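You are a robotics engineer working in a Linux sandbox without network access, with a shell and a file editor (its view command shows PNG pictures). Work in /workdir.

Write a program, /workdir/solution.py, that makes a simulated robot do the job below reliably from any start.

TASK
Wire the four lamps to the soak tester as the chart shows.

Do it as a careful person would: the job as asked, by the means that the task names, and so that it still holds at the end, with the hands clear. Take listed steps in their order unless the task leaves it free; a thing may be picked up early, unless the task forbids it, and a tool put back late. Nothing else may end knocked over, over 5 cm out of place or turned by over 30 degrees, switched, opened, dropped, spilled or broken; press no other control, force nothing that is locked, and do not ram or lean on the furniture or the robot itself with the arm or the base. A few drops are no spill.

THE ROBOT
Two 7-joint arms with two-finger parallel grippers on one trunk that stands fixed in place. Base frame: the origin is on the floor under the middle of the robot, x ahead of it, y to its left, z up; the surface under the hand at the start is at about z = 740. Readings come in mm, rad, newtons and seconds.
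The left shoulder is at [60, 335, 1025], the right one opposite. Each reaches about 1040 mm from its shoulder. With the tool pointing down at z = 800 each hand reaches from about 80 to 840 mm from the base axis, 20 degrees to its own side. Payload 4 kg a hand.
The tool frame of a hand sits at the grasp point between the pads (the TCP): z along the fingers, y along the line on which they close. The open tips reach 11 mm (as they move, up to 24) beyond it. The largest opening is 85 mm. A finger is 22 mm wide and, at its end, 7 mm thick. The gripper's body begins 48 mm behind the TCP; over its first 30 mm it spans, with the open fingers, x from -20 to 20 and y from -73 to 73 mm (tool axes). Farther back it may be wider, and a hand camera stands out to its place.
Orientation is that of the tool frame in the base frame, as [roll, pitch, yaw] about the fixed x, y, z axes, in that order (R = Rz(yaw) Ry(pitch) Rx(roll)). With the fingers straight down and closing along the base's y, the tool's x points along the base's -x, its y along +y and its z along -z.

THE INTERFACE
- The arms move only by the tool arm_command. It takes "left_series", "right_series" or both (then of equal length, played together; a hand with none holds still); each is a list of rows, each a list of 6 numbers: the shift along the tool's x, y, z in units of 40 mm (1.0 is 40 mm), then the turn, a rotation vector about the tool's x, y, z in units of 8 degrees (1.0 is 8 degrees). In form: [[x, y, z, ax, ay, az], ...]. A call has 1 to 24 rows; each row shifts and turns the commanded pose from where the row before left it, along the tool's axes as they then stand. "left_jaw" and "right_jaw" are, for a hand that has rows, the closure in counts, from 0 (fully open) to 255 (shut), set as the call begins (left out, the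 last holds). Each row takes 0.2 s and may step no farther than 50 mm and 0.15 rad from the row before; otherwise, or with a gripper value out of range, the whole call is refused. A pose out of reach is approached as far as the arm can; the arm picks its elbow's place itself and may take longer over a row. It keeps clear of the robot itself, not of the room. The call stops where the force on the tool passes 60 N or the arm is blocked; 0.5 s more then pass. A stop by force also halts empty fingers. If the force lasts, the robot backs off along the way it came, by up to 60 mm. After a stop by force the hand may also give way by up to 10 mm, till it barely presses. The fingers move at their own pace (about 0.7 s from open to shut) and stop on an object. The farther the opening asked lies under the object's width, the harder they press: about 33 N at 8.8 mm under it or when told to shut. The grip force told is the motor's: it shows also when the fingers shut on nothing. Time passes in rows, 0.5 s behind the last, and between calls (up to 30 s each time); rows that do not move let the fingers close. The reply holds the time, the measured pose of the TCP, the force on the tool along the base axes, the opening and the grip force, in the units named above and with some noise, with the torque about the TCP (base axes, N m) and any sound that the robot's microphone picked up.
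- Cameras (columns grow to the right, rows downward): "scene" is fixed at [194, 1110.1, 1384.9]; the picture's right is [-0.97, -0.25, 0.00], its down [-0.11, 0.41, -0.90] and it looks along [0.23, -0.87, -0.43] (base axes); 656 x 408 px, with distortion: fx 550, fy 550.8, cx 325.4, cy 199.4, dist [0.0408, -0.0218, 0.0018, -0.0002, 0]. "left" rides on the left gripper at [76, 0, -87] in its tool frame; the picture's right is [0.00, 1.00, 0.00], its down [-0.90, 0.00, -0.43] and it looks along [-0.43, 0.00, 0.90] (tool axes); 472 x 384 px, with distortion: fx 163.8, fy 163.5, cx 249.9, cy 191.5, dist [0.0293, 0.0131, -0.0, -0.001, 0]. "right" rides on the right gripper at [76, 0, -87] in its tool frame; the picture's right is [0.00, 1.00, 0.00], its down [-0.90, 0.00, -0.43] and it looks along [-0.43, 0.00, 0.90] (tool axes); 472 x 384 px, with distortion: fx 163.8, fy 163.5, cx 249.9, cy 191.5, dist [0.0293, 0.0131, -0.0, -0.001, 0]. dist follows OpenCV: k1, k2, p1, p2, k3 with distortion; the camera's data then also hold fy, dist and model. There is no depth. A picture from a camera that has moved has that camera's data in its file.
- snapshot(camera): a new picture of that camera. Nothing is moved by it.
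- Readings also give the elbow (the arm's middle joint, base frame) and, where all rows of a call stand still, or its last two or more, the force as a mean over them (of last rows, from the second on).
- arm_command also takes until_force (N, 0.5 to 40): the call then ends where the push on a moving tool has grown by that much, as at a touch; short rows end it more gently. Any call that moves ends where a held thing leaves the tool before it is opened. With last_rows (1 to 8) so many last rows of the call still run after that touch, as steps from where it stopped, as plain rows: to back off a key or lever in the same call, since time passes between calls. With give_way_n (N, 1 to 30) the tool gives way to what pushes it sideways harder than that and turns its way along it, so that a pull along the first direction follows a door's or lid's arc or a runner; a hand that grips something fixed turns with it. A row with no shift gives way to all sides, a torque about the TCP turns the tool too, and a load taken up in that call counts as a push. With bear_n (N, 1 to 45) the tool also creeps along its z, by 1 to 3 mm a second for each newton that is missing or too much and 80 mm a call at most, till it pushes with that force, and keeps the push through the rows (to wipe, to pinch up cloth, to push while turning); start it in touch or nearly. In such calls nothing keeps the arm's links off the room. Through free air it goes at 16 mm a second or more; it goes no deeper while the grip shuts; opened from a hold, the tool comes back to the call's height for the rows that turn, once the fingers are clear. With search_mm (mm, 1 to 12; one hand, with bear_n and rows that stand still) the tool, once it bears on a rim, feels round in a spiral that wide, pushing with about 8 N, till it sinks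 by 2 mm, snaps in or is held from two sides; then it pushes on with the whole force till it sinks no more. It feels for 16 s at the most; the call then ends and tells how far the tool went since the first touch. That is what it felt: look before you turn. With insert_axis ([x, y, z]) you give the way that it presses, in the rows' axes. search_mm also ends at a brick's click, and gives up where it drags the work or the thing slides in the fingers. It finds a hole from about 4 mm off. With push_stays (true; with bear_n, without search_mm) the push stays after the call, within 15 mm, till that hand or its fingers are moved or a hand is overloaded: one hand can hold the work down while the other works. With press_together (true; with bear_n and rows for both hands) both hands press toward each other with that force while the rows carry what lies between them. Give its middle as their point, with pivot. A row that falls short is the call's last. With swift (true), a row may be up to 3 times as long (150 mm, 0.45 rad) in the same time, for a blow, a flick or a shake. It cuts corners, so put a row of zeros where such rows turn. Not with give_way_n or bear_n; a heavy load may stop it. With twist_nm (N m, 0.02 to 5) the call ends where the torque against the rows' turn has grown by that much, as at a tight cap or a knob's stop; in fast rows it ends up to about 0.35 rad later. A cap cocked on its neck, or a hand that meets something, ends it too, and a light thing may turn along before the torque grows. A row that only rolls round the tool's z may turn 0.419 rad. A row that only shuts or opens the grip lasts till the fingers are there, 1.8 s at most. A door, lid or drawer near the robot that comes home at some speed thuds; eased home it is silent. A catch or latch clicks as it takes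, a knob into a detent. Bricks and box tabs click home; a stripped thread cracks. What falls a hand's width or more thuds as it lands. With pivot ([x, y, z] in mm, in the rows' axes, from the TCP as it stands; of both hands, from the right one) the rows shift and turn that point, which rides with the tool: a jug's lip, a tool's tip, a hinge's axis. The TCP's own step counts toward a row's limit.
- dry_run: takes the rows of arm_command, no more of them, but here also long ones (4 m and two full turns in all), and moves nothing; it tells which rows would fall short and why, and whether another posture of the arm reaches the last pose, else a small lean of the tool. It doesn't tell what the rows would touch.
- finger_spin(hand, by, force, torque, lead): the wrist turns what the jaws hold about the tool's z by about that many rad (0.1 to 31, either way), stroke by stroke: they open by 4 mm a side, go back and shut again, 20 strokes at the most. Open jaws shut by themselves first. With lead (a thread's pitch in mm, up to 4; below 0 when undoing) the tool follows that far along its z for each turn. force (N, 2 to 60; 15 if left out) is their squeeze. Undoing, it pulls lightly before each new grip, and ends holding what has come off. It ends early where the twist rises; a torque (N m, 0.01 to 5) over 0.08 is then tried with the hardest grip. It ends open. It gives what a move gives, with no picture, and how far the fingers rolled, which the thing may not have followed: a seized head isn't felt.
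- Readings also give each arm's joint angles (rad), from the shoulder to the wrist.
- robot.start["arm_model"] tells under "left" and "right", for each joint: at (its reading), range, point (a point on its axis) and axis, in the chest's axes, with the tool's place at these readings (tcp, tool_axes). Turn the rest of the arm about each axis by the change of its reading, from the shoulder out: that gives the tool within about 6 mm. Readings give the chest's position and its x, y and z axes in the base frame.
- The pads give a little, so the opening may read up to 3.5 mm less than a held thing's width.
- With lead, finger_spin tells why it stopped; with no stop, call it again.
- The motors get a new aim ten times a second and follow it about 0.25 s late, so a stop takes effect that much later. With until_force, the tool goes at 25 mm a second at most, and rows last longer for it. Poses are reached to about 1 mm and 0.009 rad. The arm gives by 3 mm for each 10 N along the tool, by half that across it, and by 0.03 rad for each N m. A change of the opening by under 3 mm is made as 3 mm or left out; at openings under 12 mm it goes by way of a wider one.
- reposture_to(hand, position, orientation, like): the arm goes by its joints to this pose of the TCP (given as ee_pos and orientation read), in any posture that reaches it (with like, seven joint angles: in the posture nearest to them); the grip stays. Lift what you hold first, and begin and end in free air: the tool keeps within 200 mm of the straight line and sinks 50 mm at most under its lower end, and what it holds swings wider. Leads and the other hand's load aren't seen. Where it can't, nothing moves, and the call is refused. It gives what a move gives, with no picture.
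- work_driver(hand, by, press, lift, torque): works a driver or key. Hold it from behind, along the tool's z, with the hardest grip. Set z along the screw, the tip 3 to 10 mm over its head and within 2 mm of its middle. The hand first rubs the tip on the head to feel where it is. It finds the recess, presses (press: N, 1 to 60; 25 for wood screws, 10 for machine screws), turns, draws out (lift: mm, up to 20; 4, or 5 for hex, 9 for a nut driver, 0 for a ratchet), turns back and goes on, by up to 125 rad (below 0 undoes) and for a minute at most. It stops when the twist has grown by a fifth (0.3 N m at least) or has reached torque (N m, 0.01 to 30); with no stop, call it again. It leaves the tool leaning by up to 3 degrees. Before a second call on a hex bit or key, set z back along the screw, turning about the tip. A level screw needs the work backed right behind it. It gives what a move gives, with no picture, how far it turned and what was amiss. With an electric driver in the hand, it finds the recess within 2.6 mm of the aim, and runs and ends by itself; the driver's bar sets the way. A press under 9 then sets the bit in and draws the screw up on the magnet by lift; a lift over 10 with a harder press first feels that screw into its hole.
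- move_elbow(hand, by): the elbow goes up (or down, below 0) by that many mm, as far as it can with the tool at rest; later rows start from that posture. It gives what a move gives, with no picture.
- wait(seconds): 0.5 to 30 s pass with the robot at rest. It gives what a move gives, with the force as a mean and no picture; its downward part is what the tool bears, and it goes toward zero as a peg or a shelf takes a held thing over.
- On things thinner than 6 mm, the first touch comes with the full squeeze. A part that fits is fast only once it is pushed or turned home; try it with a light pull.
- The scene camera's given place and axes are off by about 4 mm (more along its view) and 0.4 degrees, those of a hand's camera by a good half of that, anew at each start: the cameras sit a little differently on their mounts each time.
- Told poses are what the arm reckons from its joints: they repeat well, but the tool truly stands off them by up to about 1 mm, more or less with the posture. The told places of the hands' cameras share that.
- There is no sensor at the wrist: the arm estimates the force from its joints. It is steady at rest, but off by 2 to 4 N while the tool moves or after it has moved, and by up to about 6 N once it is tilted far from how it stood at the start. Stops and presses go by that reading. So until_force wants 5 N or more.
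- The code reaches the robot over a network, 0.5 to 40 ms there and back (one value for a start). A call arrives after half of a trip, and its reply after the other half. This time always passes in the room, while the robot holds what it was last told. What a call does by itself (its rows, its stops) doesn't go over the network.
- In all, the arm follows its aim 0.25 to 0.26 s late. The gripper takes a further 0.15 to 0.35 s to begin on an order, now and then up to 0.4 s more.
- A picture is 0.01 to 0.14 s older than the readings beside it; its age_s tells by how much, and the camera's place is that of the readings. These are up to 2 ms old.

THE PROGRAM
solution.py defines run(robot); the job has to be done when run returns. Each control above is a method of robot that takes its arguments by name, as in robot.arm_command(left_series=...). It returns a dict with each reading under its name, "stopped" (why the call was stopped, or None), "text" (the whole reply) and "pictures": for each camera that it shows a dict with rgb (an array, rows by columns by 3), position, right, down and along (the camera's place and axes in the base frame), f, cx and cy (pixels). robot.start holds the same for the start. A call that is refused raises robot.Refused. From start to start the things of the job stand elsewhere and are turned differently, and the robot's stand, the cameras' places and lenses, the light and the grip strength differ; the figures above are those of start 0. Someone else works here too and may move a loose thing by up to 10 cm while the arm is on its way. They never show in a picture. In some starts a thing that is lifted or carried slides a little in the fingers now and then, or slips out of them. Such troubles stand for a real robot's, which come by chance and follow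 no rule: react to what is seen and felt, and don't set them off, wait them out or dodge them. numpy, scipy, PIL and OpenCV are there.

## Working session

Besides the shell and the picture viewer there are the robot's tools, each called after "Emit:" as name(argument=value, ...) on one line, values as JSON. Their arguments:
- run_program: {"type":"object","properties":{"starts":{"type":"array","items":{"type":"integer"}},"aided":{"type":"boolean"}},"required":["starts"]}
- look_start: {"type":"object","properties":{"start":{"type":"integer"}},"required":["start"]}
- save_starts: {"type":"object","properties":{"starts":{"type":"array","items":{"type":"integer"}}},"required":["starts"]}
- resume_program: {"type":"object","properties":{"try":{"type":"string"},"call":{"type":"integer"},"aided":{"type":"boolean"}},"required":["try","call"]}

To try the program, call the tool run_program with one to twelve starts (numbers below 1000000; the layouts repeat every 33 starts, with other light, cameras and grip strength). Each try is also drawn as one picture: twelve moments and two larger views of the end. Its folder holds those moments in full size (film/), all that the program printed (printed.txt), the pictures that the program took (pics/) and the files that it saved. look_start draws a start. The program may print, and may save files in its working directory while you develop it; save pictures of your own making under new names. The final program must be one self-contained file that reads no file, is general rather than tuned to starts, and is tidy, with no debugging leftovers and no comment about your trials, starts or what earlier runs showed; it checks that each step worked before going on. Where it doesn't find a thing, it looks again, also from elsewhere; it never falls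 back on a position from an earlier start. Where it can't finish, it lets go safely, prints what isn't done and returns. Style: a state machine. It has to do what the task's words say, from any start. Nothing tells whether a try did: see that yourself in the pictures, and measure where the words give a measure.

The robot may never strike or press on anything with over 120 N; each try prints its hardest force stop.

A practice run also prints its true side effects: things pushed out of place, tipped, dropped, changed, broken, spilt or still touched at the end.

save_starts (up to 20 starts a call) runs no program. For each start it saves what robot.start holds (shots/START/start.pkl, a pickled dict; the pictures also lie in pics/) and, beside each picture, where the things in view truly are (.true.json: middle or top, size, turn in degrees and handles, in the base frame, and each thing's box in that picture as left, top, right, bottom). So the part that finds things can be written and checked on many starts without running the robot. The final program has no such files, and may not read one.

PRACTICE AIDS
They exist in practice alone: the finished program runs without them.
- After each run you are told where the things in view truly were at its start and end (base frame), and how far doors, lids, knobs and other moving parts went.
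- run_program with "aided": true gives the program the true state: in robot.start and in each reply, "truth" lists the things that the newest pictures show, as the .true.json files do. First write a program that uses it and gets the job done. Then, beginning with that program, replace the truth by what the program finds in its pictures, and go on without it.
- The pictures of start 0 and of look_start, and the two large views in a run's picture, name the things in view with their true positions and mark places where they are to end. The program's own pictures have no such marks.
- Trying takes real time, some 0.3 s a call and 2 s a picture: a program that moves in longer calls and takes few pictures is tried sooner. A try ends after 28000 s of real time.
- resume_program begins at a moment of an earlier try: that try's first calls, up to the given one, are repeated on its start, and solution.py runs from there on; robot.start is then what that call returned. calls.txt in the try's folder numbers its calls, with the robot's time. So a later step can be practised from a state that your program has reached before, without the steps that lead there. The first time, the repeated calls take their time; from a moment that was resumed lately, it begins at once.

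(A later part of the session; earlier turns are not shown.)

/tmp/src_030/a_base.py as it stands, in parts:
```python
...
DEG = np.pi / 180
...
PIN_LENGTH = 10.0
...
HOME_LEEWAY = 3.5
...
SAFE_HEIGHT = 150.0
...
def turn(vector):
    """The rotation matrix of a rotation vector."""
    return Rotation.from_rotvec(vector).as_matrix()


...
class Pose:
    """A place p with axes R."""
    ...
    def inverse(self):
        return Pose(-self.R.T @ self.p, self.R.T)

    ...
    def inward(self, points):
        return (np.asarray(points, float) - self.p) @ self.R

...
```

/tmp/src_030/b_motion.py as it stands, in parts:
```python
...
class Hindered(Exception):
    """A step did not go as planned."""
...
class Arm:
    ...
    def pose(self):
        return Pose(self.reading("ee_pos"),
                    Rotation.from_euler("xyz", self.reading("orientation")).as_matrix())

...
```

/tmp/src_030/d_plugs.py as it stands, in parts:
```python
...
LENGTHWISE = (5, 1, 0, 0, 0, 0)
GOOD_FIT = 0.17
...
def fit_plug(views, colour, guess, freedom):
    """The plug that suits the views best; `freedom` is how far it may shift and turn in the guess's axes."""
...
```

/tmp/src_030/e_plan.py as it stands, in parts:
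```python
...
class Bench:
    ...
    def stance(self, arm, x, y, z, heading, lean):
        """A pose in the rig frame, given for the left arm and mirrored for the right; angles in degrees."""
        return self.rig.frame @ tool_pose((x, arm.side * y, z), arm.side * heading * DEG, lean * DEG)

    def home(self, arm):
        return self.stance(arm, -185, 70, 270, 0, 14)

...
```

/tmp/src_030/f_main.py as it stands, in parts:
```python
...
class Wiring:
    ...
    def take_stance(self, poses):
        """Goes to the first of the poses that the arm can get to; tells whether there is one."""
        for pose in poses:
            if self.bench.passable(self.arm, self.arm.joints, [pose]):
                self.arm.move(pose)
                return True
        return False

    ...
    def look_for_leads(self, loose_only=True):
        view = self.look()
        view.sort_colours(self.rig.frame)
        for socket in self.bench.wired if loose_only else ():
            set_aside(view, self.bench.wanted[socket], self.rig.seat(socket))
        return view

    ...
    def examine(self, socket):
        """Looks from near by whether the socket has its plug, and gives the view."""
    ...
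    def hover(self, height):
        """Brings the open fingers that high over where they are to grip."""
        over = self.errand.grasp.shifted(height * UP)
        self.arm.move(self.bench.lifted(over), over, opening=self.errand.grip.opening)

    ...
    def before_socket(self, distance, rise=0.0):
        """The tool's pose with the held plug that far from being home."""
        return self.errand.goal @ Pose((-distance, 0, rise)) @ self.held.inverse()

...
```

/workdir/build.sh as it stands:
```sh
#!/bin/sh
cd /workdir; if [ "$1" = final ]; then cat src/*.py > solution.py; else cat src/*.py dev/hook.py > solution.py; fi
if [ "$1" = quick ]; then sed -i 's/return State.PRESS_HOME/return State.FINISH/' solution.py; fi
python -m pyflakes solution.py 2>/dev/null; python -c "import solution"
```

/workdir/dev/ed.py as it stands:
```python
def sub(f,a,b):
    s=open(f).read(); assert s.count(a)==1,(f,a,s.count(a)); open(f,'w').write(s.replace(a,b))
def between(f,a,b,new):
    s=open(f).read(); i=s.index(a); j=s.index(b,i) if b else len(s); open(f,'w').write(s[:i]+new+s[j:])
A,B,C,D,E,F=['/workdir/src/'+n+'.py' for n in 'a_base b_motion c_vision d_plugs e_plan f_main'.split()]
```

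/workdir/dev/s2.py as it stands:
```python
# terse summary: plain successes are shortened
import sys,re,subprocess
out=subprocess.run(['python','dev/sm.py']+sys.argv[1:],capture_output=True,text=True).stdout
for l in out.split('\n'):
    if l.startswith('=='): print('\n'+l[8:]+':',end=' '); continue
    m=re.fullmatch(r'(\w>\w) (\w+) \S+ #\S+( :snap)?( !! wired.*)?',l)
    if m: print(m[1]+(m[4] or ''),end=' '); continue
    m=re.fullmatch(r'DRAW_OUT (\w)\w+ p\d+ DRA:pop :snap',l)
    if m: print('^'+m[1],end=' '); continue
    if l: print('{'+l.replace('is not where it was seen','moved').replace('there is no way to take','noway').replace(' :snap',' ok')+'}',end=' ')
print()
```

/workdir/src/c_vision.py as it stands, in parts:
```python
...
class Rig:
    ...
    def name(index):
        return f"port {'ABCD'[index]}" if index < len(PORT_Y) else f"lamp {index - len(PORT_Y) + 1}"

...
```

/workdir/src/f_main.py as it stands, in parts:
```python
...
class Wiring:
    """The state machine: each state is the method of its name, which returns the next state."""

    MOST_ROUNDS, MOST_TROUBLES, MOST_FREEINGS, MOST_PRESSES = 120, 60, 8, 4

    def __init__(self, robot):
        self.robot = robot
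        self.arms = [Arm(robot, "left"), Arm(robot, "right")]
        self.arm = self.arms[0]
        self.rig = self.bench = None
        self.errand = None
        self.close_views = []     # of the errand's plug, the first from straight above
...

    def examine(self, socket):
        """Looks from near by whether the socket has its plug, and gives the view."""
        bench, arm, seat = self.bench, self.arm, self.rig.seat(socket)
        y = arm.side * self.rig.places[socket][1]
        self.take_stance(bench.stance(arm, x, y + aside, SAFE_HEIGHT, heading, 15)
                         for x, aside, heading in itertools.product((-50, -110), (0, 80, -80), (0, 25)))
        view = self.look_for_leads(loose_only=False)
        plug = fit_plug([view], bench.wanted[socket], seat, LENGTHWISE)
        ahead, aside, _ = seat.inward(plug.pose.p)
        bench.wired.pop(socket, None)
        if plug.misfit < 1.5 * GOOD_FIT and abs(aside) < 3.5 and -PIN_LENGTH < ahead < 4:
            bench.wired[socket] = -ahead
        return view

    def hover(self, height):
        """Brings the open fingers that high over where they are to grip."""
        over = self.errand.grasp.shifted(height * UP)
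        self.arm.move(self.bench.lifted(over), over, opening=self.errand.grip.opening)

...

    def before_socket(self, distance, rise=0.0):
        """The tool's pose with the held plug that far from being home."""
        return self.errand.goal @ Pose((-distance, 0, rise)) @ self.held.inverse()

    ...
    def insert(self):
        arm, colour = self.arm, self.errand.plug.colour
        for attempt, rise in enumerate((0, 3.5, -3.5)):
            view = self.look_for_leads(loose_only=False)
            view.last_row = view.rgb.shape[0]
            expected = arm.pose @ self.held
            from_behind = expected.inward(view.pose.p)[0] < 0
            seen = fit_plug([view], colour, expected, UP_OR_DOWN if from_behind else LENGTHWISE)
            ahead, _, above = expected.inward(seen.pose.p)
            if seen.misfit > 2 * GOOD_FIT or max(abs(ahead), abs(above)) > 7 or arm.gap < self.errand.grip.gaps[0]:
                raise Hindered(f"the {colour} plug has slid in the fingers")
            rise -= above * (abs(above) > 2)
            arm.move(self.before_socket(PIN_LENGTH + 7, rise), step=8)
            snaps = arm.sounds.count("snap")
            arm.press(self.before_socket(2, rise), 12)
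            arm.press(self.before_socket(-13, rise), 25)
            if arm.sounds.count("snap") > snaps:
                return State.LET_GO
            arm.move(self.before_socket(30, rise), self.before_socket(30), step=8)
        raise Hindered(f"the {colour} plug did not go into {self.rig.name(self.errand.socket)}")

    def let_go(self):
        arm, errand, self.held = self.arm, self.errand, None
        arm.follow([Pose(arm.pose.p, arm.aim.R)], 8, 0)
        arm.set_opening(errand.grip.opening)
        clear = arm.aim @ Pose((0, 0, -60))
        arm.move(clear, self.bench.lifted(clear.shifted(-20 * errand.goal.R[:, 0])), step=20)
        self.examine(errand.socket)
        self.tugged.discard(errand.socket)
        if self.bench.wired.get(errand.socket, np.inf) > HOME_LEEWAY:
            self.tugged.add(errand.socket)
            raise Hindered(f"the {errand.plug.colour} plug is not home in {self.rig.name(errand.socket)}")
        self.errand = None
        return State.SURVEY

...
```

```bash
cd /workdir && cat > /tmp/e.py <<'EOF'
exec(open('dev/ed.py').read())
between(F,'    def examine(self, socket):','    def hover(','''    def examine(self, socket):
        """Looks whether the socket has its plug, from several places if it seems to have lost it; gives the view."""
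        bench, arm, seat = self.bench, self.arm, self.rig.seat(socket)
        y = arm.side * self.rig.places[socket][1]
        stances = (bench.stance(arm, x, y + aside, SAFE_HEIGHT, heading, 15)
                   for x, aside, heading in itertools.product((-50, -110), (0, 80, -80), (0, 25)))
        for _ in range(3 if socket in bench.wired else 1):
            self.take_stance(stances)
            view = self.look_for_leads(loose_only=False)
            plug = fit_plug([view], bench.wanted[socket], seat, LENGTHWISE)
            ahead, aside, _ = seat.inward(plug.pose.p)
            if plug.misfit < 1.5 * GOOD_FIT and abs(aside) < 3.5 and -PIN_LENGTH < ahead < 4:
                bench.wired[socket] = -ahead
                return view
        bench.wired.pop(socket, None)
        return view

''')
sub(F,'''    def before_socket(self, distance, rise=0.0):
        """The tool's pose with the held plug that far from being home."""
        return self.errand.goal @ Pose((-distance, 0, rise)) @ self.held.inverse()''','''    def before_socket(self, distance, rise=0.0, dip=0.0):
        """The tool's pose with the held plug that far from being home, that much higher, and its nose dipped."""
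        return self.errand.goal @ Pose((-distance, 0, rise), turn((0, dip, 0))) @ self.held.inverse()''')
sub(F,'''        arm, colour = self.arm, self.errand.plug.colour
        for attempt, rise in enumerate((0, 3.5, -3.5)):''','''        """Pushes the plug in till it snaps; if it does not, allows for the cable having tipped it in the fingers."""
        arm, colour = self.arm, self.errand.plug.colour
        for rise, dip in ((0, 0), (2, 6 * DEG), (3.5, 0)):''')
sub(F,'self.before_socket(PIN_LENGTH + 7, rise)','self.before_socket(PIN_LENGTH + 7, rise, dip)')
sub(F,'self.before_socket(2, rise)','self.before_socket(2, rise, dip)')
sub(F,'self.before_socket(-13, rise)','self.before_socket(-13, rise, dip)')
sub(F,'self.before_socket(30, rise)','self.before_socket(30, rise, dip)')
sub(F,'''        arm, errand, self.held = self.arm, self.errand, None
''','''        """Leaves the plug in its socket, and looks whether it is home."""
        arm, errand, self.held = self.arm, self.errand, None
        self.bench.wired[errand.socket] = 0.0
        self.tugged.add(errand.socket)
''')
sub(F,'''        self.tugged.discard(errand.socket)
        if self.bench.wired.get(errand.socket, np.inf) > HOME_LEEWAY:
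            self.tugged.add(errand.socket)
            raise Hindered(f"the {errand.plug.colour} plug is not home in {self.rig.name(errand.socket)}")
''','''        if self.bench.wired.get(errand.socket, np.inf) > HOME_LEEWAY:
            raise Hindered(f"the {errand.plug.colour} plug is not home in {self.rig.name(errand.socket)}")
        self.tugged.discard(errand.socket)
''')
sub(F,'= 120, 60, 8, 4','= 150, 100, 12, 4')
EOF
python /tmp/e.py && ./build.sh && awk 'length>120' src/*.py
```

```text
(no output)
```

Emit:
run_program(starts=[101,37,124,102,104,108,111,113,115,117,120,122])

```text
start 101: the program ran to its end; ended at 641 s after 422 calls; force stops 0; side effects: none; picture: runs/031_start101/film.png
truly, at the start (base frame, mm): red lead middle [332.0, 169.0, 742.0]; red plug middle [320.0, 11.0, 746.0], turned -110.0 degrees; red plug middle [370.0, 15.0, 746.0], turned -162.0 degrees; blue lead middle [494.0, -220.0, 744.0]; blue plug middle [532.0, -67.0, 746.0], turned 104.0 degrees; blue plug middle [578.0, -85.0, 746.0], turned 146.0 degrees; yellow lead middle [461.0, 164.0, 742.0]; yellow plug middle [461.0, 6.0, 746.0], turned -145.0 degrees; yellow plug middle [510.0, 14.0, 746.0], turned -11.0 degrees; green lead middle [431.0, -287.0, 742.0]; green plug middle [433.0, -127.0, 746.0], turned 70.0 degrees; green plug middle [470.0, -137.0, 746.0], turned -62.0 degrees
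truly, at the end (base frame, mm): red lead middle [471.0, -126.0, 771.0]; red plug middle [612.0, -275.0, 782.0], turned -152.0 degrees; red plug middle [612.0, 5.0, 782.0], turned -169.0 degrees; blue lead middle [491.0, 109.0, 755.0]; blue plug middle [612.0, -45.0, 782.0], turned -70.0 degrees; blue plug middle [612.0, 260.0, 782.0], turned -27.0 degrees; yellow lead middle [477.0, -247.0, 759.0]; yellow plug middle [612.0, -400.0, 782.0], turned -134.0 degrees; yellow plug middle [612.0, -95.0, 782.0], turned -179.0 degrees; green lead middle [482.0, -19.0, 779.0]; green plug middle [612.0, 135.0, 782.0], turned 105.0 degrees; green plug middle [612.0, -145.0, 782.0], turned 0.0 degrees
wired 8 rounds 19 t 640.5

start 37: the program ran to its end; ended at 699 s after 463 calls; force stops 0; side effects: none; picture: runs/031_start37/film.png
truly, at the start (base frame, mm): red lead middle [487.0, 114.0, 742.0]; red plug middle [481.0, -45.0, 746.0], turned -108.0 degrees; red plug middle [530.0, -39.0, 746.0], turned -160.0 degrees; blue lead middle [665.0, -376.0, 742.0]; blue plug middle [612.0, -227.0, 746.0], turned -96.0 degrees; blue plug middle [661.0, -217.0, 746.0], turned -131.0 degrees; yellow lead middle [585.0, 139.0, 742.0]; yellow plug middle [618.0, -16.0, 746.0], turned -133.0 degrees; yellow plug middle [665.0, 2.0, 746.0], turned 1.0 degrees; green lead middle [539.0, -320.0, 742.0]; green plug middle [488.0, -170.0, 746.0], turned -29.0 degrees; green plug middle [538.0, -161.0, 746.0], turned -5.0 degrees
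truly, at the end (base frame, mm): red lead middle [575.0, -141.0, 758.0]; red plug middle [712.0, -275.0, 782.0], turned 10.0 degrees; red plug middle [712.0, 5.0, 781.0], turned -179.0 degrees; blue lead middle [612.0, 52.0, 767.0]; blue plug middle [712.0, -45.0, 782.0], turned -22.0 degrees; blue plug middle [712.0, 260.0, 782.0], turned 0.0 degrees; yellow lead middle [618.0, -199.0, 762.0]; yellow plug middle [712.0, -95.0, 782.0], turned 176.0 degrees; yellow plug middle [712.0, -400.0, 782.0], turned 114.0 degrees; green lead middle [572.0, -2.0, 761.0]; green plug middle [712.0, 135.0, 782.0], turned 138.0 degrees; green plug middle [712.0, -145.0, 782.0], turned -173.0 degrees
wired 8 rounds 21 t 699.5

start 124: the program ran to its end; ended at 594 s after 378 calls; force stops 0; side effects: none; picture: runs/031_start124/film.png
truly, at the start (base frame, mm): red lead middle [436.0, 282.0, 742.0]; red plug middle [421.0, 124.0, 746.0], turned -111.0 degrees; red plug middle [471.0, 128.0, 746.0], turned -163.0 degrees; blue lead middle [521.0, -84.0, 744.0]; blue plug middle [462.0, 60.0, 746.0], turned 101.0 degrees; blue plug middle [510.0, 71.0, 746.0], turned 115.0 degrees; yellow lead middle [527.0, 336.0, 742.0]; yellow plug middle [528.0, 178.0, 746.0], turned -145.0 degrees; yellow plug middle [578.0, 186.0, 746.0], turned -11.0 degrees; green lead middle [466.0, -189.0, 742.0]; green plug middle [495.0, -33.0, 746.0], turned 67.0 degrees; green plug middle [542.0, -50.0, 746.0], turned -49.0 degrees
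truly, at the end (base frame, mm): red lead middle [551.0, 32.0, 758.0]; red plug middle [662.0, 155.0, 782.0], turned -145.0 degrees; red plug middle [662.0, -125.0, 782.0], turned -141.0 degrees; blue lead middle [550.0, 208.0, 759.0]; blue plug middle [662.0, 410.0, 782.0], turned 14.0 degrees; blue plug middle [662.0, 105.0, 782.0], turned 3.0 degrees; yellow lead middle [531.0, -80.0, 757.0]; yellow plug middle [662.0, -250.0, 782.0], turned 173.0 degrees; yellow plug middle [662.0, 55.0, 782.0], turned -129.0 degrees; green lead middle [526.0, 152.0, 754.0]; green plug middle [662.0, 285.0, 782.0], turned 20.0 degrees; green plug middle [662.0, 5.0, 782.0], turned 35.0 degrees
wired 8 rounds 18 t 593.6

start 102: the program ran to its end; ended at 690 s after 433 calls; force stops 0; side effects: none; picture: runs/031_start102/film.png
truly, at the start (base frame, mm): red lead middle [425.0, 127.0, 742.0]; red plug middle [422.0, -19.0, 746.0], turned 51.0 degrees; red plug middle [471.0, -29.0, 746.0], turned 100.0 degrees; blue lead middle [465.0, -260.0, 743.0]; blue plug middle [432.0, -115.0, 746.0], turned 176.0 degrees; blue plug middle [480.0, -99.0, 746.0], turned 124.0 degrees; yellow lead middle [460.0, 294.0, 742.0]; yellow plug middle [452.0, 135.0, 746.0], turned -138.0 degrees; yellow plug middle [502.0, 141.0, 746.0], turned -14.0 degrees; green lead middle [411.0, -394.0, 742.0]; green plug middle [398.0, -236.0, 746.0], turned -42.0 degrees; green plug middle [447.0, -239.0, 746.0], turned -22.0 degrees
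truly, at the end (base frame, mm): red lead middle [457.0, -126.0, 759.0]; red plug middle [562.0, 55.0, 782.0], turned -144.0 degrees; red plug middle [562.0, -225.0, 782.0], turned -172.0 degrees; blue lead middle [433.0, 133.0, 756.0]; blue plug middle [562.0, 310.0, 782.0], turned 12.0 degrees; blue plug middle [562.0, 5.0, 782.0], turned -63.0 degrees; yellow lead middle [428.0, -193.0, 754.0]; yellow plug middle [562.0, -350.0, 782.0], turned -153.0 degrees; yellow plug middle [562.0, -45.0, 782.0], turned -153.0 degrees; green lead middle [430.0, 55.0, 757.0]; green plug middle [562.0, 185.0, 782.0], turned 18.0 degrees; green plug middle [562.0, -95.0, 782.0], turned -37.0 degrees
wired 8 rounds 22 t 689.5

start 104: the program ran to its end; ended at 647 s after 419 calls; force stops 0; side effects: none; picture: runs/031_start104/film.png
truly, at the start (base frame, mm): red lead middle [471.0, 268.0, 742.0]; red plug middle [426.0, 116.0, 746.0], turned -122.0 degrees; red plug middle [475.0, 110.0, 746.0], turned -174.0 degrees; blue lead middle [507.0, -403.0, 744.0]; blue plug middle [535.0, -247.0, 747.0], turned -111.0 degrees; blue plug middle [586.0, -265.0, 746.0], turned 103.0 degrees; yellow lead middle [570.0, 104.0, 742.0]; yellow plug middle [489.0, -21.0, 746.0], turned 35.0 degrees; yellow plug middle [528.0, -52.0, 746.0], turned 50.0 degrees; green lead middle [492.0, -302.0, 743.0]; green plug middle [390.0, -181.0, 746.0], turned 28.0 degrees; green plug middle [432.0, -154.0, 746.0], turned 42.0 degrees
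truly, at the end (base frame, mm): red lead middle [524.0, -132.0, 755.0]; red plug middle [662.0, -275.0, 782.0], turned -146.0 degrees; red plug middle [662.0, 5.0, 782.0], turned 123.0 degrees; blue lead middle [526.0, 104.0, 757.0]; blue plug middle [662.0, 260.0, 782.0], turned 8.0 degrees; blue plug middle [662.0, -45.0, 782.0], turned -10.0 degrees; yellow lead middle [527.0, -248.0, 756.0]; yellow plug middle [662.0, -400.0, 782.0], turned -161.0 degrees; yellow plug middle [662.0, -95.0, 782.0], turned -175.0 degrees; green lead middle [540.0, -6.0, 757.0]; green plug middle [662.0, -145.0, 782.0], turned -90.0 degrees; green plug middle [662.0, 135.0, 782.0], turned 4.0 degrees
wired 8 rounds 20 t 647.0

start 108: the program ran to its end; ended at 470 s after 315 calls; force stops 0; side effects: none; picture: runs/031_start108/film.png
truly, at the start (base frame, mm): red lead middle [445.0, 226.0, 742.0]; red plug middle [463.0, 68.0, 746.0], turned -99.0 degrees; red plug middle [511.0, 81.0, 746.0], turned -151.0 degrees; blue lead middle [632.0, -336.0, 742.0]; blue plug middle [589.0, -183.0, 746.0], turned -99.0 degrees; blue plug middle [638.0, -177.0, 746.0], turned -135.0 degrees; yellow lead middle [573.0, 175.0, 742.0]; yellow plug middle [568.0, 16.0, 746.0], turned -147.0 degrees; yellow plug middle [617.0, 22.0, 746.0], turned -13.0 degrees; green lead middle [447.0, -354.0, 742.0]; green plug middle [478.0, -198.0, 746.0], turned -56.0 degrees; green plug middle [525.0, -216.0, 746.0], turned -35.0 degrees
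truly, at the end (base frame, mm): red lead middle [573.0, -133.0, 756.0]; red plug middle [712.0, -275.0, 782.0], turned -172.0 degrees; red plug middle [712.0, 5.0, 782.0], turned -150.0 degrees; blue lead middle [577.0, 105.0, 757.0]; blue plug middle [712.0, 260.0, 782.0], turned 12.0 degrees; blue plug middle [712.0, -45.0, 782.0], turned -27.0 degrees; yellow lead middle [579.0, -242.0, 754.0]; yellow plug middle [712.0, -400.0, 782.0], turned -167.0 degrees; yellow plug middle [712.0, -95.0, 782.0], turned -155.0 degrees; green lead middle [573.0, -6.0, 757.0]; green plug middle [712.0, 135.0, 782.0], turned 13.0 degrees; green plug middle [712.0, -145.0, 782.0], turned -9.0 degrees
wired 8 rounds 16 t 470.3

start 111: the program ran to its end; ended at 614 s after 400 calls; force stops 0; side effects: none; picture: runs/031_start111/film.png
truly, at the start (base frame, mm): red lead middle [369.0, 180.0, 742.0]; red plug middle [424.0, 32.0, 746.0], turned -154.0 degrees; red plug middle [468.0, 57.0, 746.0], turned -153.0 degrees; blue lead middle [597.0, -259.0, 742.0]; blue plug middle [602.0, -103.0, 746.0], turned -132.0 degrees; blue plug middle [645.0, -109.0, 746.0], turned 93.0 degrees; yellow lead middle [481.0, 339.0, 742.0]; yellow plug middle [547.0, 195.0, 746.0], turned -121.0 degrees; yellow plug middle [589.0, 223.0, 746.0], turned 14.0 degrees; green lead middle [516.0, -214.0, 742.0]; green plug middle [490.0, -52.0, 746.0], turned 58.0 degrees; green plug middle [538.0, -64.0, 746.0], turned -104.0 degrees
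truly, at the end (base frame, mm): red lead middle [525.0, -38.0, 758.0]; red plug middle [662.0, -175.0, 782.0], turned 15.0 degrees; red plug middle [662.0, 105.0, 782.0], turned 97.0 degrees; blue lead middle [574.0, 156.0, 765.0]; blue plug middle [662.0, 55.0, 782.0], turned 3.0 degrees; blue plug middle [662.0, 360.0, 782.0], turned -1.0 degrees; yellow lead middle [552.0, -109.0, 756.0]; yellow plug middle [662.0, 5.0, 782.0], turned -121.0 degrees; yellow plug middle [662.0, -300.0, 782.0], turned 178.0 degrees; green lead middle [523.0, 92.0, 757.0]; green plug middle [662.0, 235.0, 782.0], turned 109.0 degrees; green plug middle [662.0, -45.0, 781.0], turned 8.0 degrees
wired 8 rounds 19 t 613.8

start 113: the program ran to its end; ended at 502 s after 343 calls; force stops 0; side effects: none; picture: runs/031_start113/film.png
truly, at the start (base frame, mm): red lead middle [393.0, 130.0, 742.0]; red plug middle [428.0, -25.0, 746.0], turned -92.0 degrees; red plug middle [475.0, -7.0, 746.0], turned -145.0 degrees; blue lead middle [517.0, -263.0, 742.0]; blue plug middle [495.0, -106.0, 746.0], turned -108.0 degrees; blue plug middle [545.0, -108.0, 746.0], turned -143.0 degrees; yellow lead middle [409.0, 254.0, 742.0]; yellow plug middle [481.0, 113.0, 746.0], turned -118.0 degrees; yellow plug middle [521.0, 143.0, 746.0], turned 16.0 degrees; green lead middle [432.0, -333.0, 742.0]; green plug middle [388.0, -180.0, 746.0], turned -31.0 degrees; green plug middle [438.0, -174.0, 746.0], turned -8.0 degrees
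truly, at the end (base frame, mm): red lead middle [474.0, -86.0, 755.0]; red plug middle [612.0, -225.0, 782.0], turned 43.0 degrees; red plug middle [612.0, 55.0, 782.0], turned 111.0 degrees; blue lead middle [503.0, 120.0, 763.0]; blue plug middle [612.0, 310.0, 782.0], turned -38.0 degrees; blue plug middle [612.0, 5.0, 782.0], turned -131.0 degrees; yellow lead middle [480.0, -179.0, 771.0]; yellow plug middle [612.0, -350.0, 782.0], turned -101.0 degrees; yellow plug middle [612.0, -45.0, 782.0], turned 95.0 degrees; green lead middle [491.0, 51.0, 757.0]; green plug middle [612.0, -95.0, 782.0], turned -89.0 degrees; green plug middle [612.0, 185.0, 782.0], turned -6.0 degrees
wired 8 rounds 17 t 501.8

start 115: the program ran to its end; ended at 590 s after 381 calls; force stops 0; side effects: none; picture: runs/031_start115/film.png
truly, at the start (base frame, mm): red lead middle [235.0, 129.0, 732.0]; red plug middle [279.0, -22.0, 746.0], turned -126.0 degrees; red plug middle [324.0, 0.0, 746.0], turned -153.0 degrees; blue lead middle [380.0, -223.0, 743.0]; blue plug middle [447.0, -79.0, 746.0], turned -28.0 degrees; blue plug middle [487.0, -108.0, 746.0], turned 52.0 degrees; yellow lead middle [481.0, 198.0, 742.0]; yellow plug middle [415.0, 64.0, 746.0], turned 38.0 degrees; yellow plug middle [458.0, 38.0, 746.0], turned 57.0 degrees; green lead middle [365.0, -331.0, 744.0]; green plug middle [283.0, -190.0, 747.0], turned -71.0 degrees; green plug middle [336.0, -179.0, 747.0], turned -60.0 degrees
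truly, at the end (base frame, mm): red lead middle [473.0, -98.0, 768.0]; red plug middle [562.0, 5.0, 782.0], turned -129.0 degrees; red plug middle [562.0, -275.0, 782.0], turned -114.0 degrees; blue lead middle [435.0, 83.0, 756.0]; blue plug middle [562.0, 260.0, 782.0], turned -107.0 degrees; blue plug middle [562.0, -45.0, 782.0], turned -17.0 degrees; yellow lead middle [470.0, -205.0, 759.0]; yellow plug middle [562.0, -400.0, 782.0], turned -47.0 degrees; yellow plug middle [562.0, -95.0, 782.0], turned -101.0 degrees; green lead middle [474.0, -27.0, 763.0]; green plug middle [562.0, -145.0, 782.0], turned -129.0 degrees; green plug middle [562.0, 135.0, 782.0], turned 110.0 degrees
wired 8 rounds 18 t 590.3

start 117: the program ran to its end; ended at 661 s after 408 calls; force stops 0; side effects: none; picture: runs/031_start117/film.png
truly, at the start (base frame, mm): red lead middle [467.0, 289.0, 742.0]; red plug middle [392.0, 149.0, 746.0], turned 68.0 degrees; red plug middle [439.0, 133.0, 746.0], turned -175.0 degrees; blue lead middle [589.0, -171.0, 742.0]; blue plug middle [535.0, -22.0, 746.0], turned -95.0 degrees; blue plug middle [584.0, -13.0, 746.0], turned -131.0 degrees; yellow lead middle [549.0, 269.0, 744.0]; yellow plug middle [558.0, 116.0, 746.0], turned 9.0 degrees; yellow plug middle [608.0, 116.0, 746.0], turned 28.0 degrees; green lead middle [456.0, -282.0, 742.0]; green plug middle [436.0, -125.0, 746.0], turned -40.0 degrees; green plug middle [486.0, -126.0, 746.0], turned -17.0 degrees
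truly, at the end (base frame, mm): red lead middle [526.0, -30.0, 755.0]; red plug middle [662.0, -175.0, 782.0], turned 180.0 degrees; red plug middle [662.0, 105.0, 782.0], turned 165.0 degrees; blue lead middle [528.0, 205.0, 755.0]; blue plug middle [662.0, 360.0, 782.0], turned 9.0 degrees; blue plug middle [662.0, 55.0, 782.0], turned 12.0 degrees; yellow lead middle [562.0, -137.0, 760.0]; yellow plug middle [662.0, 5.0, 782.0], turned -176.0 degrees; yellow plug middle [662.0, -300.0, 782.0], turned -177.0 degrees; green lead middle [549.0, 39.0, 760.0]; green plug middle [661.0, 235.0, 781.0], turned 4.0 degrees; green plug middle [662.0, -45.0, 782.0], turned -17.0 degrees
wired 8 rounds 19 t 660.6

start 120: the program ran to its end; ended at 841 s after 501 calls; force stops 0; side effects: none; picture: runs/031_start120/film.png
truly, at the start (base frame, mm): red lead middle [486.0, 100.0, 742.0]; red plug middle [483.0, -59.0, 746.0], turned -106.0 degrees; red plug middle [532.0, -52.0, 746.0], turned -159.0 degrees; blue lead middle [666.0, -328.0, 742.0]; blue plug middle [655.0, -185.0, 746.0], turned 145.0 degrees; blue plug middle [703.0, -170.0, 746.0], turned 84.0 degrees; yellow lead middle [588.0, 181.0, 742.0]; yellow plug middle [616.0, 25.0, 746.0], turned -135.0 degrees; yellow plug middle [663.0, 42.0, 746.0], turned -1.0 degrees; green lead middle [385.0, -339.0, 730.0]; green plug middle [457.0, -200.0, 746.0], turned -73.0 degrees; green plug middle [497.0, -230.0, 746.0], turned -50.0 degrees
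truly, at the end (base frame, mm): red lead middle [614.0, -111.0, 763.0]; red plug middle [712.0, -275.0, 782.0], turned 85.0 degrees; red plug middle [712.0, 5.0, 782.0], turned 90.0 degrees; blue lead middle [594.0, 74.0, 770.0]; blue plug middle [712.0, 260.0, 782.0], turned -25.0 degrees; blue plug middle [712.0, -45.0, 782.0], turned 122.0 degrees; yellow lead middle [632.0, -210.0, 780.0]; yellow plug middle [712.0, -95.0, 782.0], turned -100.0 degrees; yellow plug middle [712.0, -400.0, 782.0], turned 90.0 degrees; green lead middle [622.0, -44.0, 772.0]; green plug middle [712.0, -145.0, 782.0], turned 8.0 degrees; green plug middle [712.0, 135.0, 782.0], turned 69.0 degrees
wired 8 rounds 24 t 840.5

start 122: the program ran to its end; ended at 746 s after 482 calls; force stops 0; side effects: none; picture: runs/031_start122/film.png
truly, at the start (base frame, mm): red lead middle [379.0, 126.0, 742.0]; red plug middle [387.0, -33.0, 746.0], turned -102.0 degrees; red plug middle [436.0, -23.0, 746.0], turned -155.0 degrees; blue lead middle [518.0, -292.0, 742.0]; blue plug middle [489.0, -147.0, 746.0], turned 139.0 degrees; blue plug middle [536.0, -131.0, 746.0], turned 107.0 degrees; yellow lead middle [516.0, 251.0, 742.0]; yellow plug middle [461.0, 115.0, 746.0], turned 30.0 degrees; yellow plug middle [504.0, 89.0, 746.0], turned 60.0 degrees; green lead middle [312.0, -191.0, 742.0]; green plug middle [272.0, -37.0, 746.0], turned -33.0 degrees; green plug middle [322.0, -32.0, 746.0], turned -9.0 degrees
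truly, at the end (base frame, mm): red lead middle [445.0, -83.0, 755.0]; red plug middle [562.0, 55.0, 782.0], turned -180.0 degrees; red plug middle [562.0, -225.0, 781.0], turned -163.0 degrees; blue lead middle [454.0, 192.0, 755.0]; blue plug middle [562.0, 5.0, 782.0], turned -22.0 degrees; blue plug middle [562.0, 310.0, 781.0], turned 1.0 degrees; yellow lead middle [464.0, -226.0, 756.0]; yellow plug middle [562.0, -45.0, 782.0], turned -152.0 degrees; yellow plug middle [562.0, -350.0, 782.0], turned -157.0 degrees; green lead middle [477.0, 85.0, 766.0]; green plug middle [562.0, -95.0, 782.0], turned 90.0 degrees; green plug middle [562.0, 185.0, 782.0], turned 25.0 degrees
wired 8 rounds 21 t 746.1
```

```bash
cd /workdir && python dev/s2.py runs/031_*
```

```text
031_start101: b>1 y>2 g>N g>3 ^b ^g r>0 g>5 b>4 y>7 r>6 !! wired 8 rounds 19 t 640.5 
031_start102: y>2 b>1 r>0 ^r g>N g>3 y>N g>5 {b>4 L3 (-126,36,62) #226/p58 ok !! INSPECT: moved+} ^r r>6 y>7 !! wired 8 rounds 22 t 689.5 
031_start104: b>1 y>2 r>0 g>3 ^g ^y g>5 ^b {y>7 R0 (-157,-433,-92) #252/p64 ok !! INSPECT: moved} r>6 b>4 !! wired 8 rounds 20 t 647.0 
031_start108: b>1 y>2 r>0 g>3 b>4 y>7 g>5 r>6 !! wired 8 rounds 16 t 470.3 
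031_start111: b>N b>1 {y>2 R3 (-87,193,-57) #85/p25 !! GRASP: out of reach !! SURVEY: out of reach+} g>3 y>2 r>0 ^y b>4 g>5 y>7 r>6 !! wired 8 rounds 19 t 613.8 
031_start113: b>1 y>2 r>0 g>3 b>4 g>5 r>6 ^y y>7 !! wired 8 rounds 17 t 501.8 
031_start115: b>1 y>2 r>N r>0 ^r g>3 b>4 r>6 g>5 y>7 !! wired 8 rounds 18 t 590.3 
031_start117: b>1 y>2 {g>3 L0 (-191,-156,88) #95/p27 ok !! INSPECT: noway} {TEASE_OUT red p40} r>0 {y>7 R1 (-23,122,-14) #193/p53 !! INSERT: did not go into lamp 4} y>7 b>4 r>6 g>5 !! wired 8 rounds 19 t 660.6 
031_start120: b>N b>N y>2 b>N b>1 ^b {g>3 L1 (-269,-130,53) #183/p52 ok !! INSPECT: noway} {TEASE_OUT red p64 !! TEASE_OUT: the fingers met something} {TEASE_OUT red p68} r>0 ^y g>5 b>4 r>6 y>7 !! wired 8 rounds 24 t 840.5 
031_start122: b>1 y>2 r>0 ^r {TEASE_OUT green p45} g>3 ^b ^g ^y r>6 g>5 y>7 b>4 !! wired 8 rounds 21 t 746.1 
031_start124: y>2 g>3 b>1 r>0 ^r r>6 g>5 y>7 b>N b>4 !! wired 8 rounds 18 t 593.6 
031_start37: y>2 b>1 r>0 {DRAW_OUT yellow p37 DRA:pop ok !! INSPECT: noway} g>3 ^r ^g {b>4 L2 (-26,-156,-26) #253/p74 !! INSERT: did not go into lamp 1} b>4 g>5 y>7 r>6 !! wired 8 rounds 21 t 699.5 
```

View /workdir/runs/031_start120/film.png

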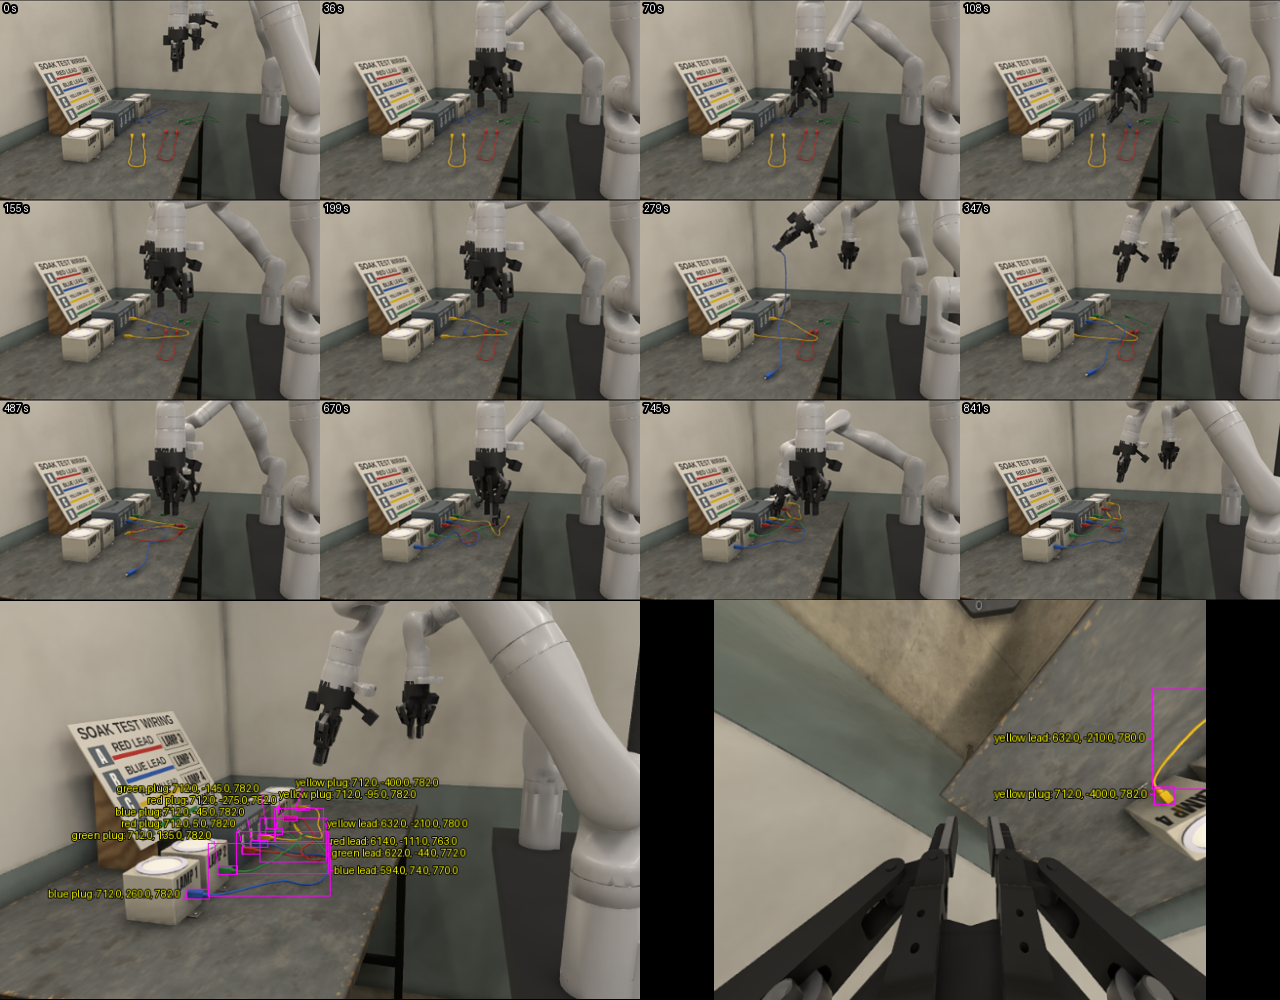

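```bash
cd /workdir && grep -n -B12 -A10 "GRASP: the right arm" runs/031_start111/log.txt | cut -c1-520; echo; grep -B26 -A3 "did not go into" runs/031_start117/log.txt | cut -c1-200; echo;  grep -B26 -A3 "did not go into" runs/031_start37/log.txt | cut -c1-200
```

```text
130-   found blue 
131-  #79 t124 l 6  p[-289.7 167.7 149.5] F[1 -1 0] g22.8 
132-  #80 pic 24 left
133-   locate 2 yellow 0.009 z7.7 p-1 raw[-87.2 192.8 7.4][8.2 -0.5 -56.5] 
134-GRASP yellow 2 right grip 3 k [-87.4 192.7 7.7][22.0 -1.4 -56.7] -> 
135-  #81 t130 l 18  p[-185.1 70.0 269.4] F[-2 -1 -1] g22.8 
136-  #82 t133 l 13  p[-276.2 510.0 260.1] F[-0 -2 1] g22.8 
137-  #83 t136 r 14  p[-183.7 -69.9 269.2] F[0 0 -1] g41.6 
138-  #84 t140 r 13 t_jaw=186 p[-97.0 193.3 88.8] F[2 1 1] g22.8 
139-  #85 pic 25 right
140-   locate 3 yellow 0.016 z6.5 p-0 raw[-87.3 192.9 7.3][6.8 0.4 -55.9] 
141-  #86 t142 r 4  p[-93.7 194.7 63.7] F[1 0 -1] g22.8 right hand out of reach, approached as far as the arm can: row 3 (row 3: joint 4 at its end (1 is at the shoulder); short by 13.0 mm and 0.14 rad)[0.88 1.44 0.01 0.04 0.15 1.57 1.29]
142:!! GRASP: the right arm did not arrive: out of reach
143-RECOVER
144-  #87 t142 r 1 t_jaw=186 p[-93.8 194.6 63.5] F[1 -1 -0] g22.8 
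145-SURVEY
146-  #88 t145 r 23  p[-96.0 192.9 101.4] F[0 -0 -0] g22.8 right hand out of reach, approached as far as the arm can: row 2 (row 2: joint 4 at its end (1 is at the shoulder); short by 20.0 mm and 0.0 rad)[0.88 1.39 0.20 0.03 -0.03 1.62 1.30]
147-!! SURVEY: the right arm did not arrive: out of reach
148-RECOVER
149-SURVEY
150-  #89 t147 r 22  p[-96.7 190.5 125.4] F[-0 0 0] g22.8 right hand out of reach, approached as far as the arm can: row 2 (row 2: joint 4 at its end (1 is at the shoulder); short by 25.0 mm and 0.0 rad)[0.88 1.36 0.24 0.02 -0.08 1.65 1.30]
151-!! SURVEY: the right arm did not arrive: out of reach
152-RECOVER

   locate 3 yellow 0.027 z6.5 p-0 raw[-23.5 121.4 7.9][4.4 -0.6 -8.9] 
  #194 t335 r 3  p[-39.3 125.8 49.0] F[-1 -1 -0] g22.8 
  #195 t336 r 5 force=8 p[-36.8 125.6 26.5] F[-0 0 0] g22.8 
  #196 t338 r 1 t_jaw=255 p[-36.8 125.7 26.8] F[-0 1 0] g13.2 
CARRY
  #197 t343 r 24  p[-78.3 -257.8 210.6] F[-1 1 -1] g13.2 
  #198 t346 r 11  p[-56.2 -330.3 63.8] F[-0 -0 0] g13.2 
INSERT
  #199 pic 54 right
   fit yellow 0.079 d[0.0 0.1 -1.5][0.0 0.0 0.0] 
  #200 t347 r 3  p[-43.4 -329.9 62.5] F[-1 -0 -1] g13.2 
  #201 t349 r 5 force=12 p[-35.5 -329.2 62.3] F[-2 0 -1] g13.2 stopped in row 5 (right hand): the force on the tool changed by as much as was asked; the commanded pose now l
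  #202 t351 r 8 force=25 p[-34.5 -330.0 61.0] F[-3 0 -1] g12.8 stopped in row 7 (right hand): the force on the tool changed by as much as was asked; the commanded pose now l
  #203 t352 r 5  p[-56.1 -330.4 63.5] F[-1 0 -0] g12.8 
  #204 pic 55 right
   fit yellow 0.072 d[0.0 0.1 -1.7][0.0 0.0 0.0] 
  #205 t354 r 3  p[-41.3 -330.2 65.7] F[-1 -0 -1] g12.8 
  #206 t355 r 5 force=12 p[-31.9 -329.7 64.1] F[-11 0 2] g12.8 
  #207 t357 r 6 force=25 p[-26.1 -329.6 63.9] F[-28 0 8] g12.8 
  #208 t359 r 8  p[-56.5 -329.9 63.7] F[-0 -0 -1] g12.8 
  #209 pic 56 right
   fit yellow 0.069 d[0.0 0.2 -4.1][0.0 0.0 0.0] 
  #210 t360 r 3  p[-43.9 -330.2 69.4] F[-1 0 -1] g12.8 
  #211 t362 r 6 force=12 p[-29.8 -329.8 68.9] F[-3 2 -2] g12.8 
  #212 t364 r 6 force=25 p[-26.9 -329.8 69.0] F[-26 0 6] g12.8 
  #213 t366 r 8  p[-56.9 -330.6 62.7] F[0 1 -0] g12.8 
!! INSERT: the yellow plug did not go into lamp 4
RECOVER
LAY_DOWN
  #214 t372 r 24  p[-136.8 21.8 109.7] F[-1 -2 -2] g13.2 

   locate 2 blue 0.045 z12.5 p1 raw[-29.0 -151.9 12.4][-0.6 1.3 -26.2] 
  #254 t400 l 3  p[-41.4 -145.1 55.5] F[0 -0 2] g22.8 
  #255 t401 l 5 force=8 p[-42.7 -146.0 32.6] F[-1 -0 2] g22.8 
  #256 t402 l 1 t_jaw=255 p[-42.5 -145.4 33.7] F[-1 -0 1] g12.8 
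CARRY
  #257 t408 l 24  p[-80.9 235.0 208.8] F[-0 1 -1] g12.8 
  #258 t411 l 12  p[-60.7 329.3 62.0] F[-1 -0 -1] g12.8 
INSERT
  #259 pic 75 left
   fit blue 0.070 d[0.0 -0.1 -1.0][0.0 0.0 0.0] 
  #260 t412 l 3  p[-47.7 330.4 61.9] F[-1 -1 -0] g12.8 
  #261 t414 l 6 force=12 p[-46.9 329.5 61.3] F[-2 -2 0] g12.8 stopped in row 4 (left hand): the force on the tool changed by as much as was asked; the commanded pose now li
  #262 t416 l 10 force=25 p[-45.9 329.8 56.6] F[-3 -1 -0] g12.8 stopped in row 7 (left hand): the force on the tool changed by as much as was asked; the commanded pose now li
  #263 t417 l 5  p[-60.0 330.6 62.6] F[1 -1 -1] g12.8 
  #264 pic 76 left
   fit blue 0.072 d[-0.0 -0.2 2.2][0.0 0.0 0.0] 
  #265 t418 l 3  p[-44.8 330.9 63.8] F[-2 2 -2] g12.8 
  #266 t420 l 5 force=12 p[-42.9 330.7 62.3] F[-3 2 -3] g12.8 stopped in row 5 (left hand): the force on the tool changed by as much as was asked; the commanded pose now li
  #267 t422 l 10 force=25 p[-40.9 330.4 58.8] F[-4 1 -1] g13.2 stopped in row 8 (left hand): the force on the tool changed by as much as was asked; the commanded pose now li
  #268 t424 l 5  p[-59.2 330.9 63.1] F[0 -1 -0] g13.2 
  #269 pic 77 left
   fit blue 0.108 d[0.0 -0.2 5.3][0.0 0.0 0.0] 
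  #270 t425 l 3  p[-46.9 330.0 61.3] F[-0 0 -1] g13.2 
  #271 t427 l 5 force=12 p[-43.3 330.7 60.1] F[-1 2 -2] g12.8 stopped in row 5 (left hand): the force on the tool changed by as much as was asked; the commanded pose now li
  #272 t428 l 9 force=25 p[-34.9 330.9 61.2] F[-2 0 -0] g0.0 stopped in row 3 (left hand): the held thing left the tool; the commanded pose is now the measured one
  #273 t429 l 6  p[-60.8 329.8 62.8] F[1 0 -2] g0.0 
!! INSERT: the blue plug did not go into lamp 1
RECOVER
  #274 t430 l 1 t_jaw=186 p[-60.8 329.8 62.8] F[1 0 -2] g22.8 
SURVEY
```

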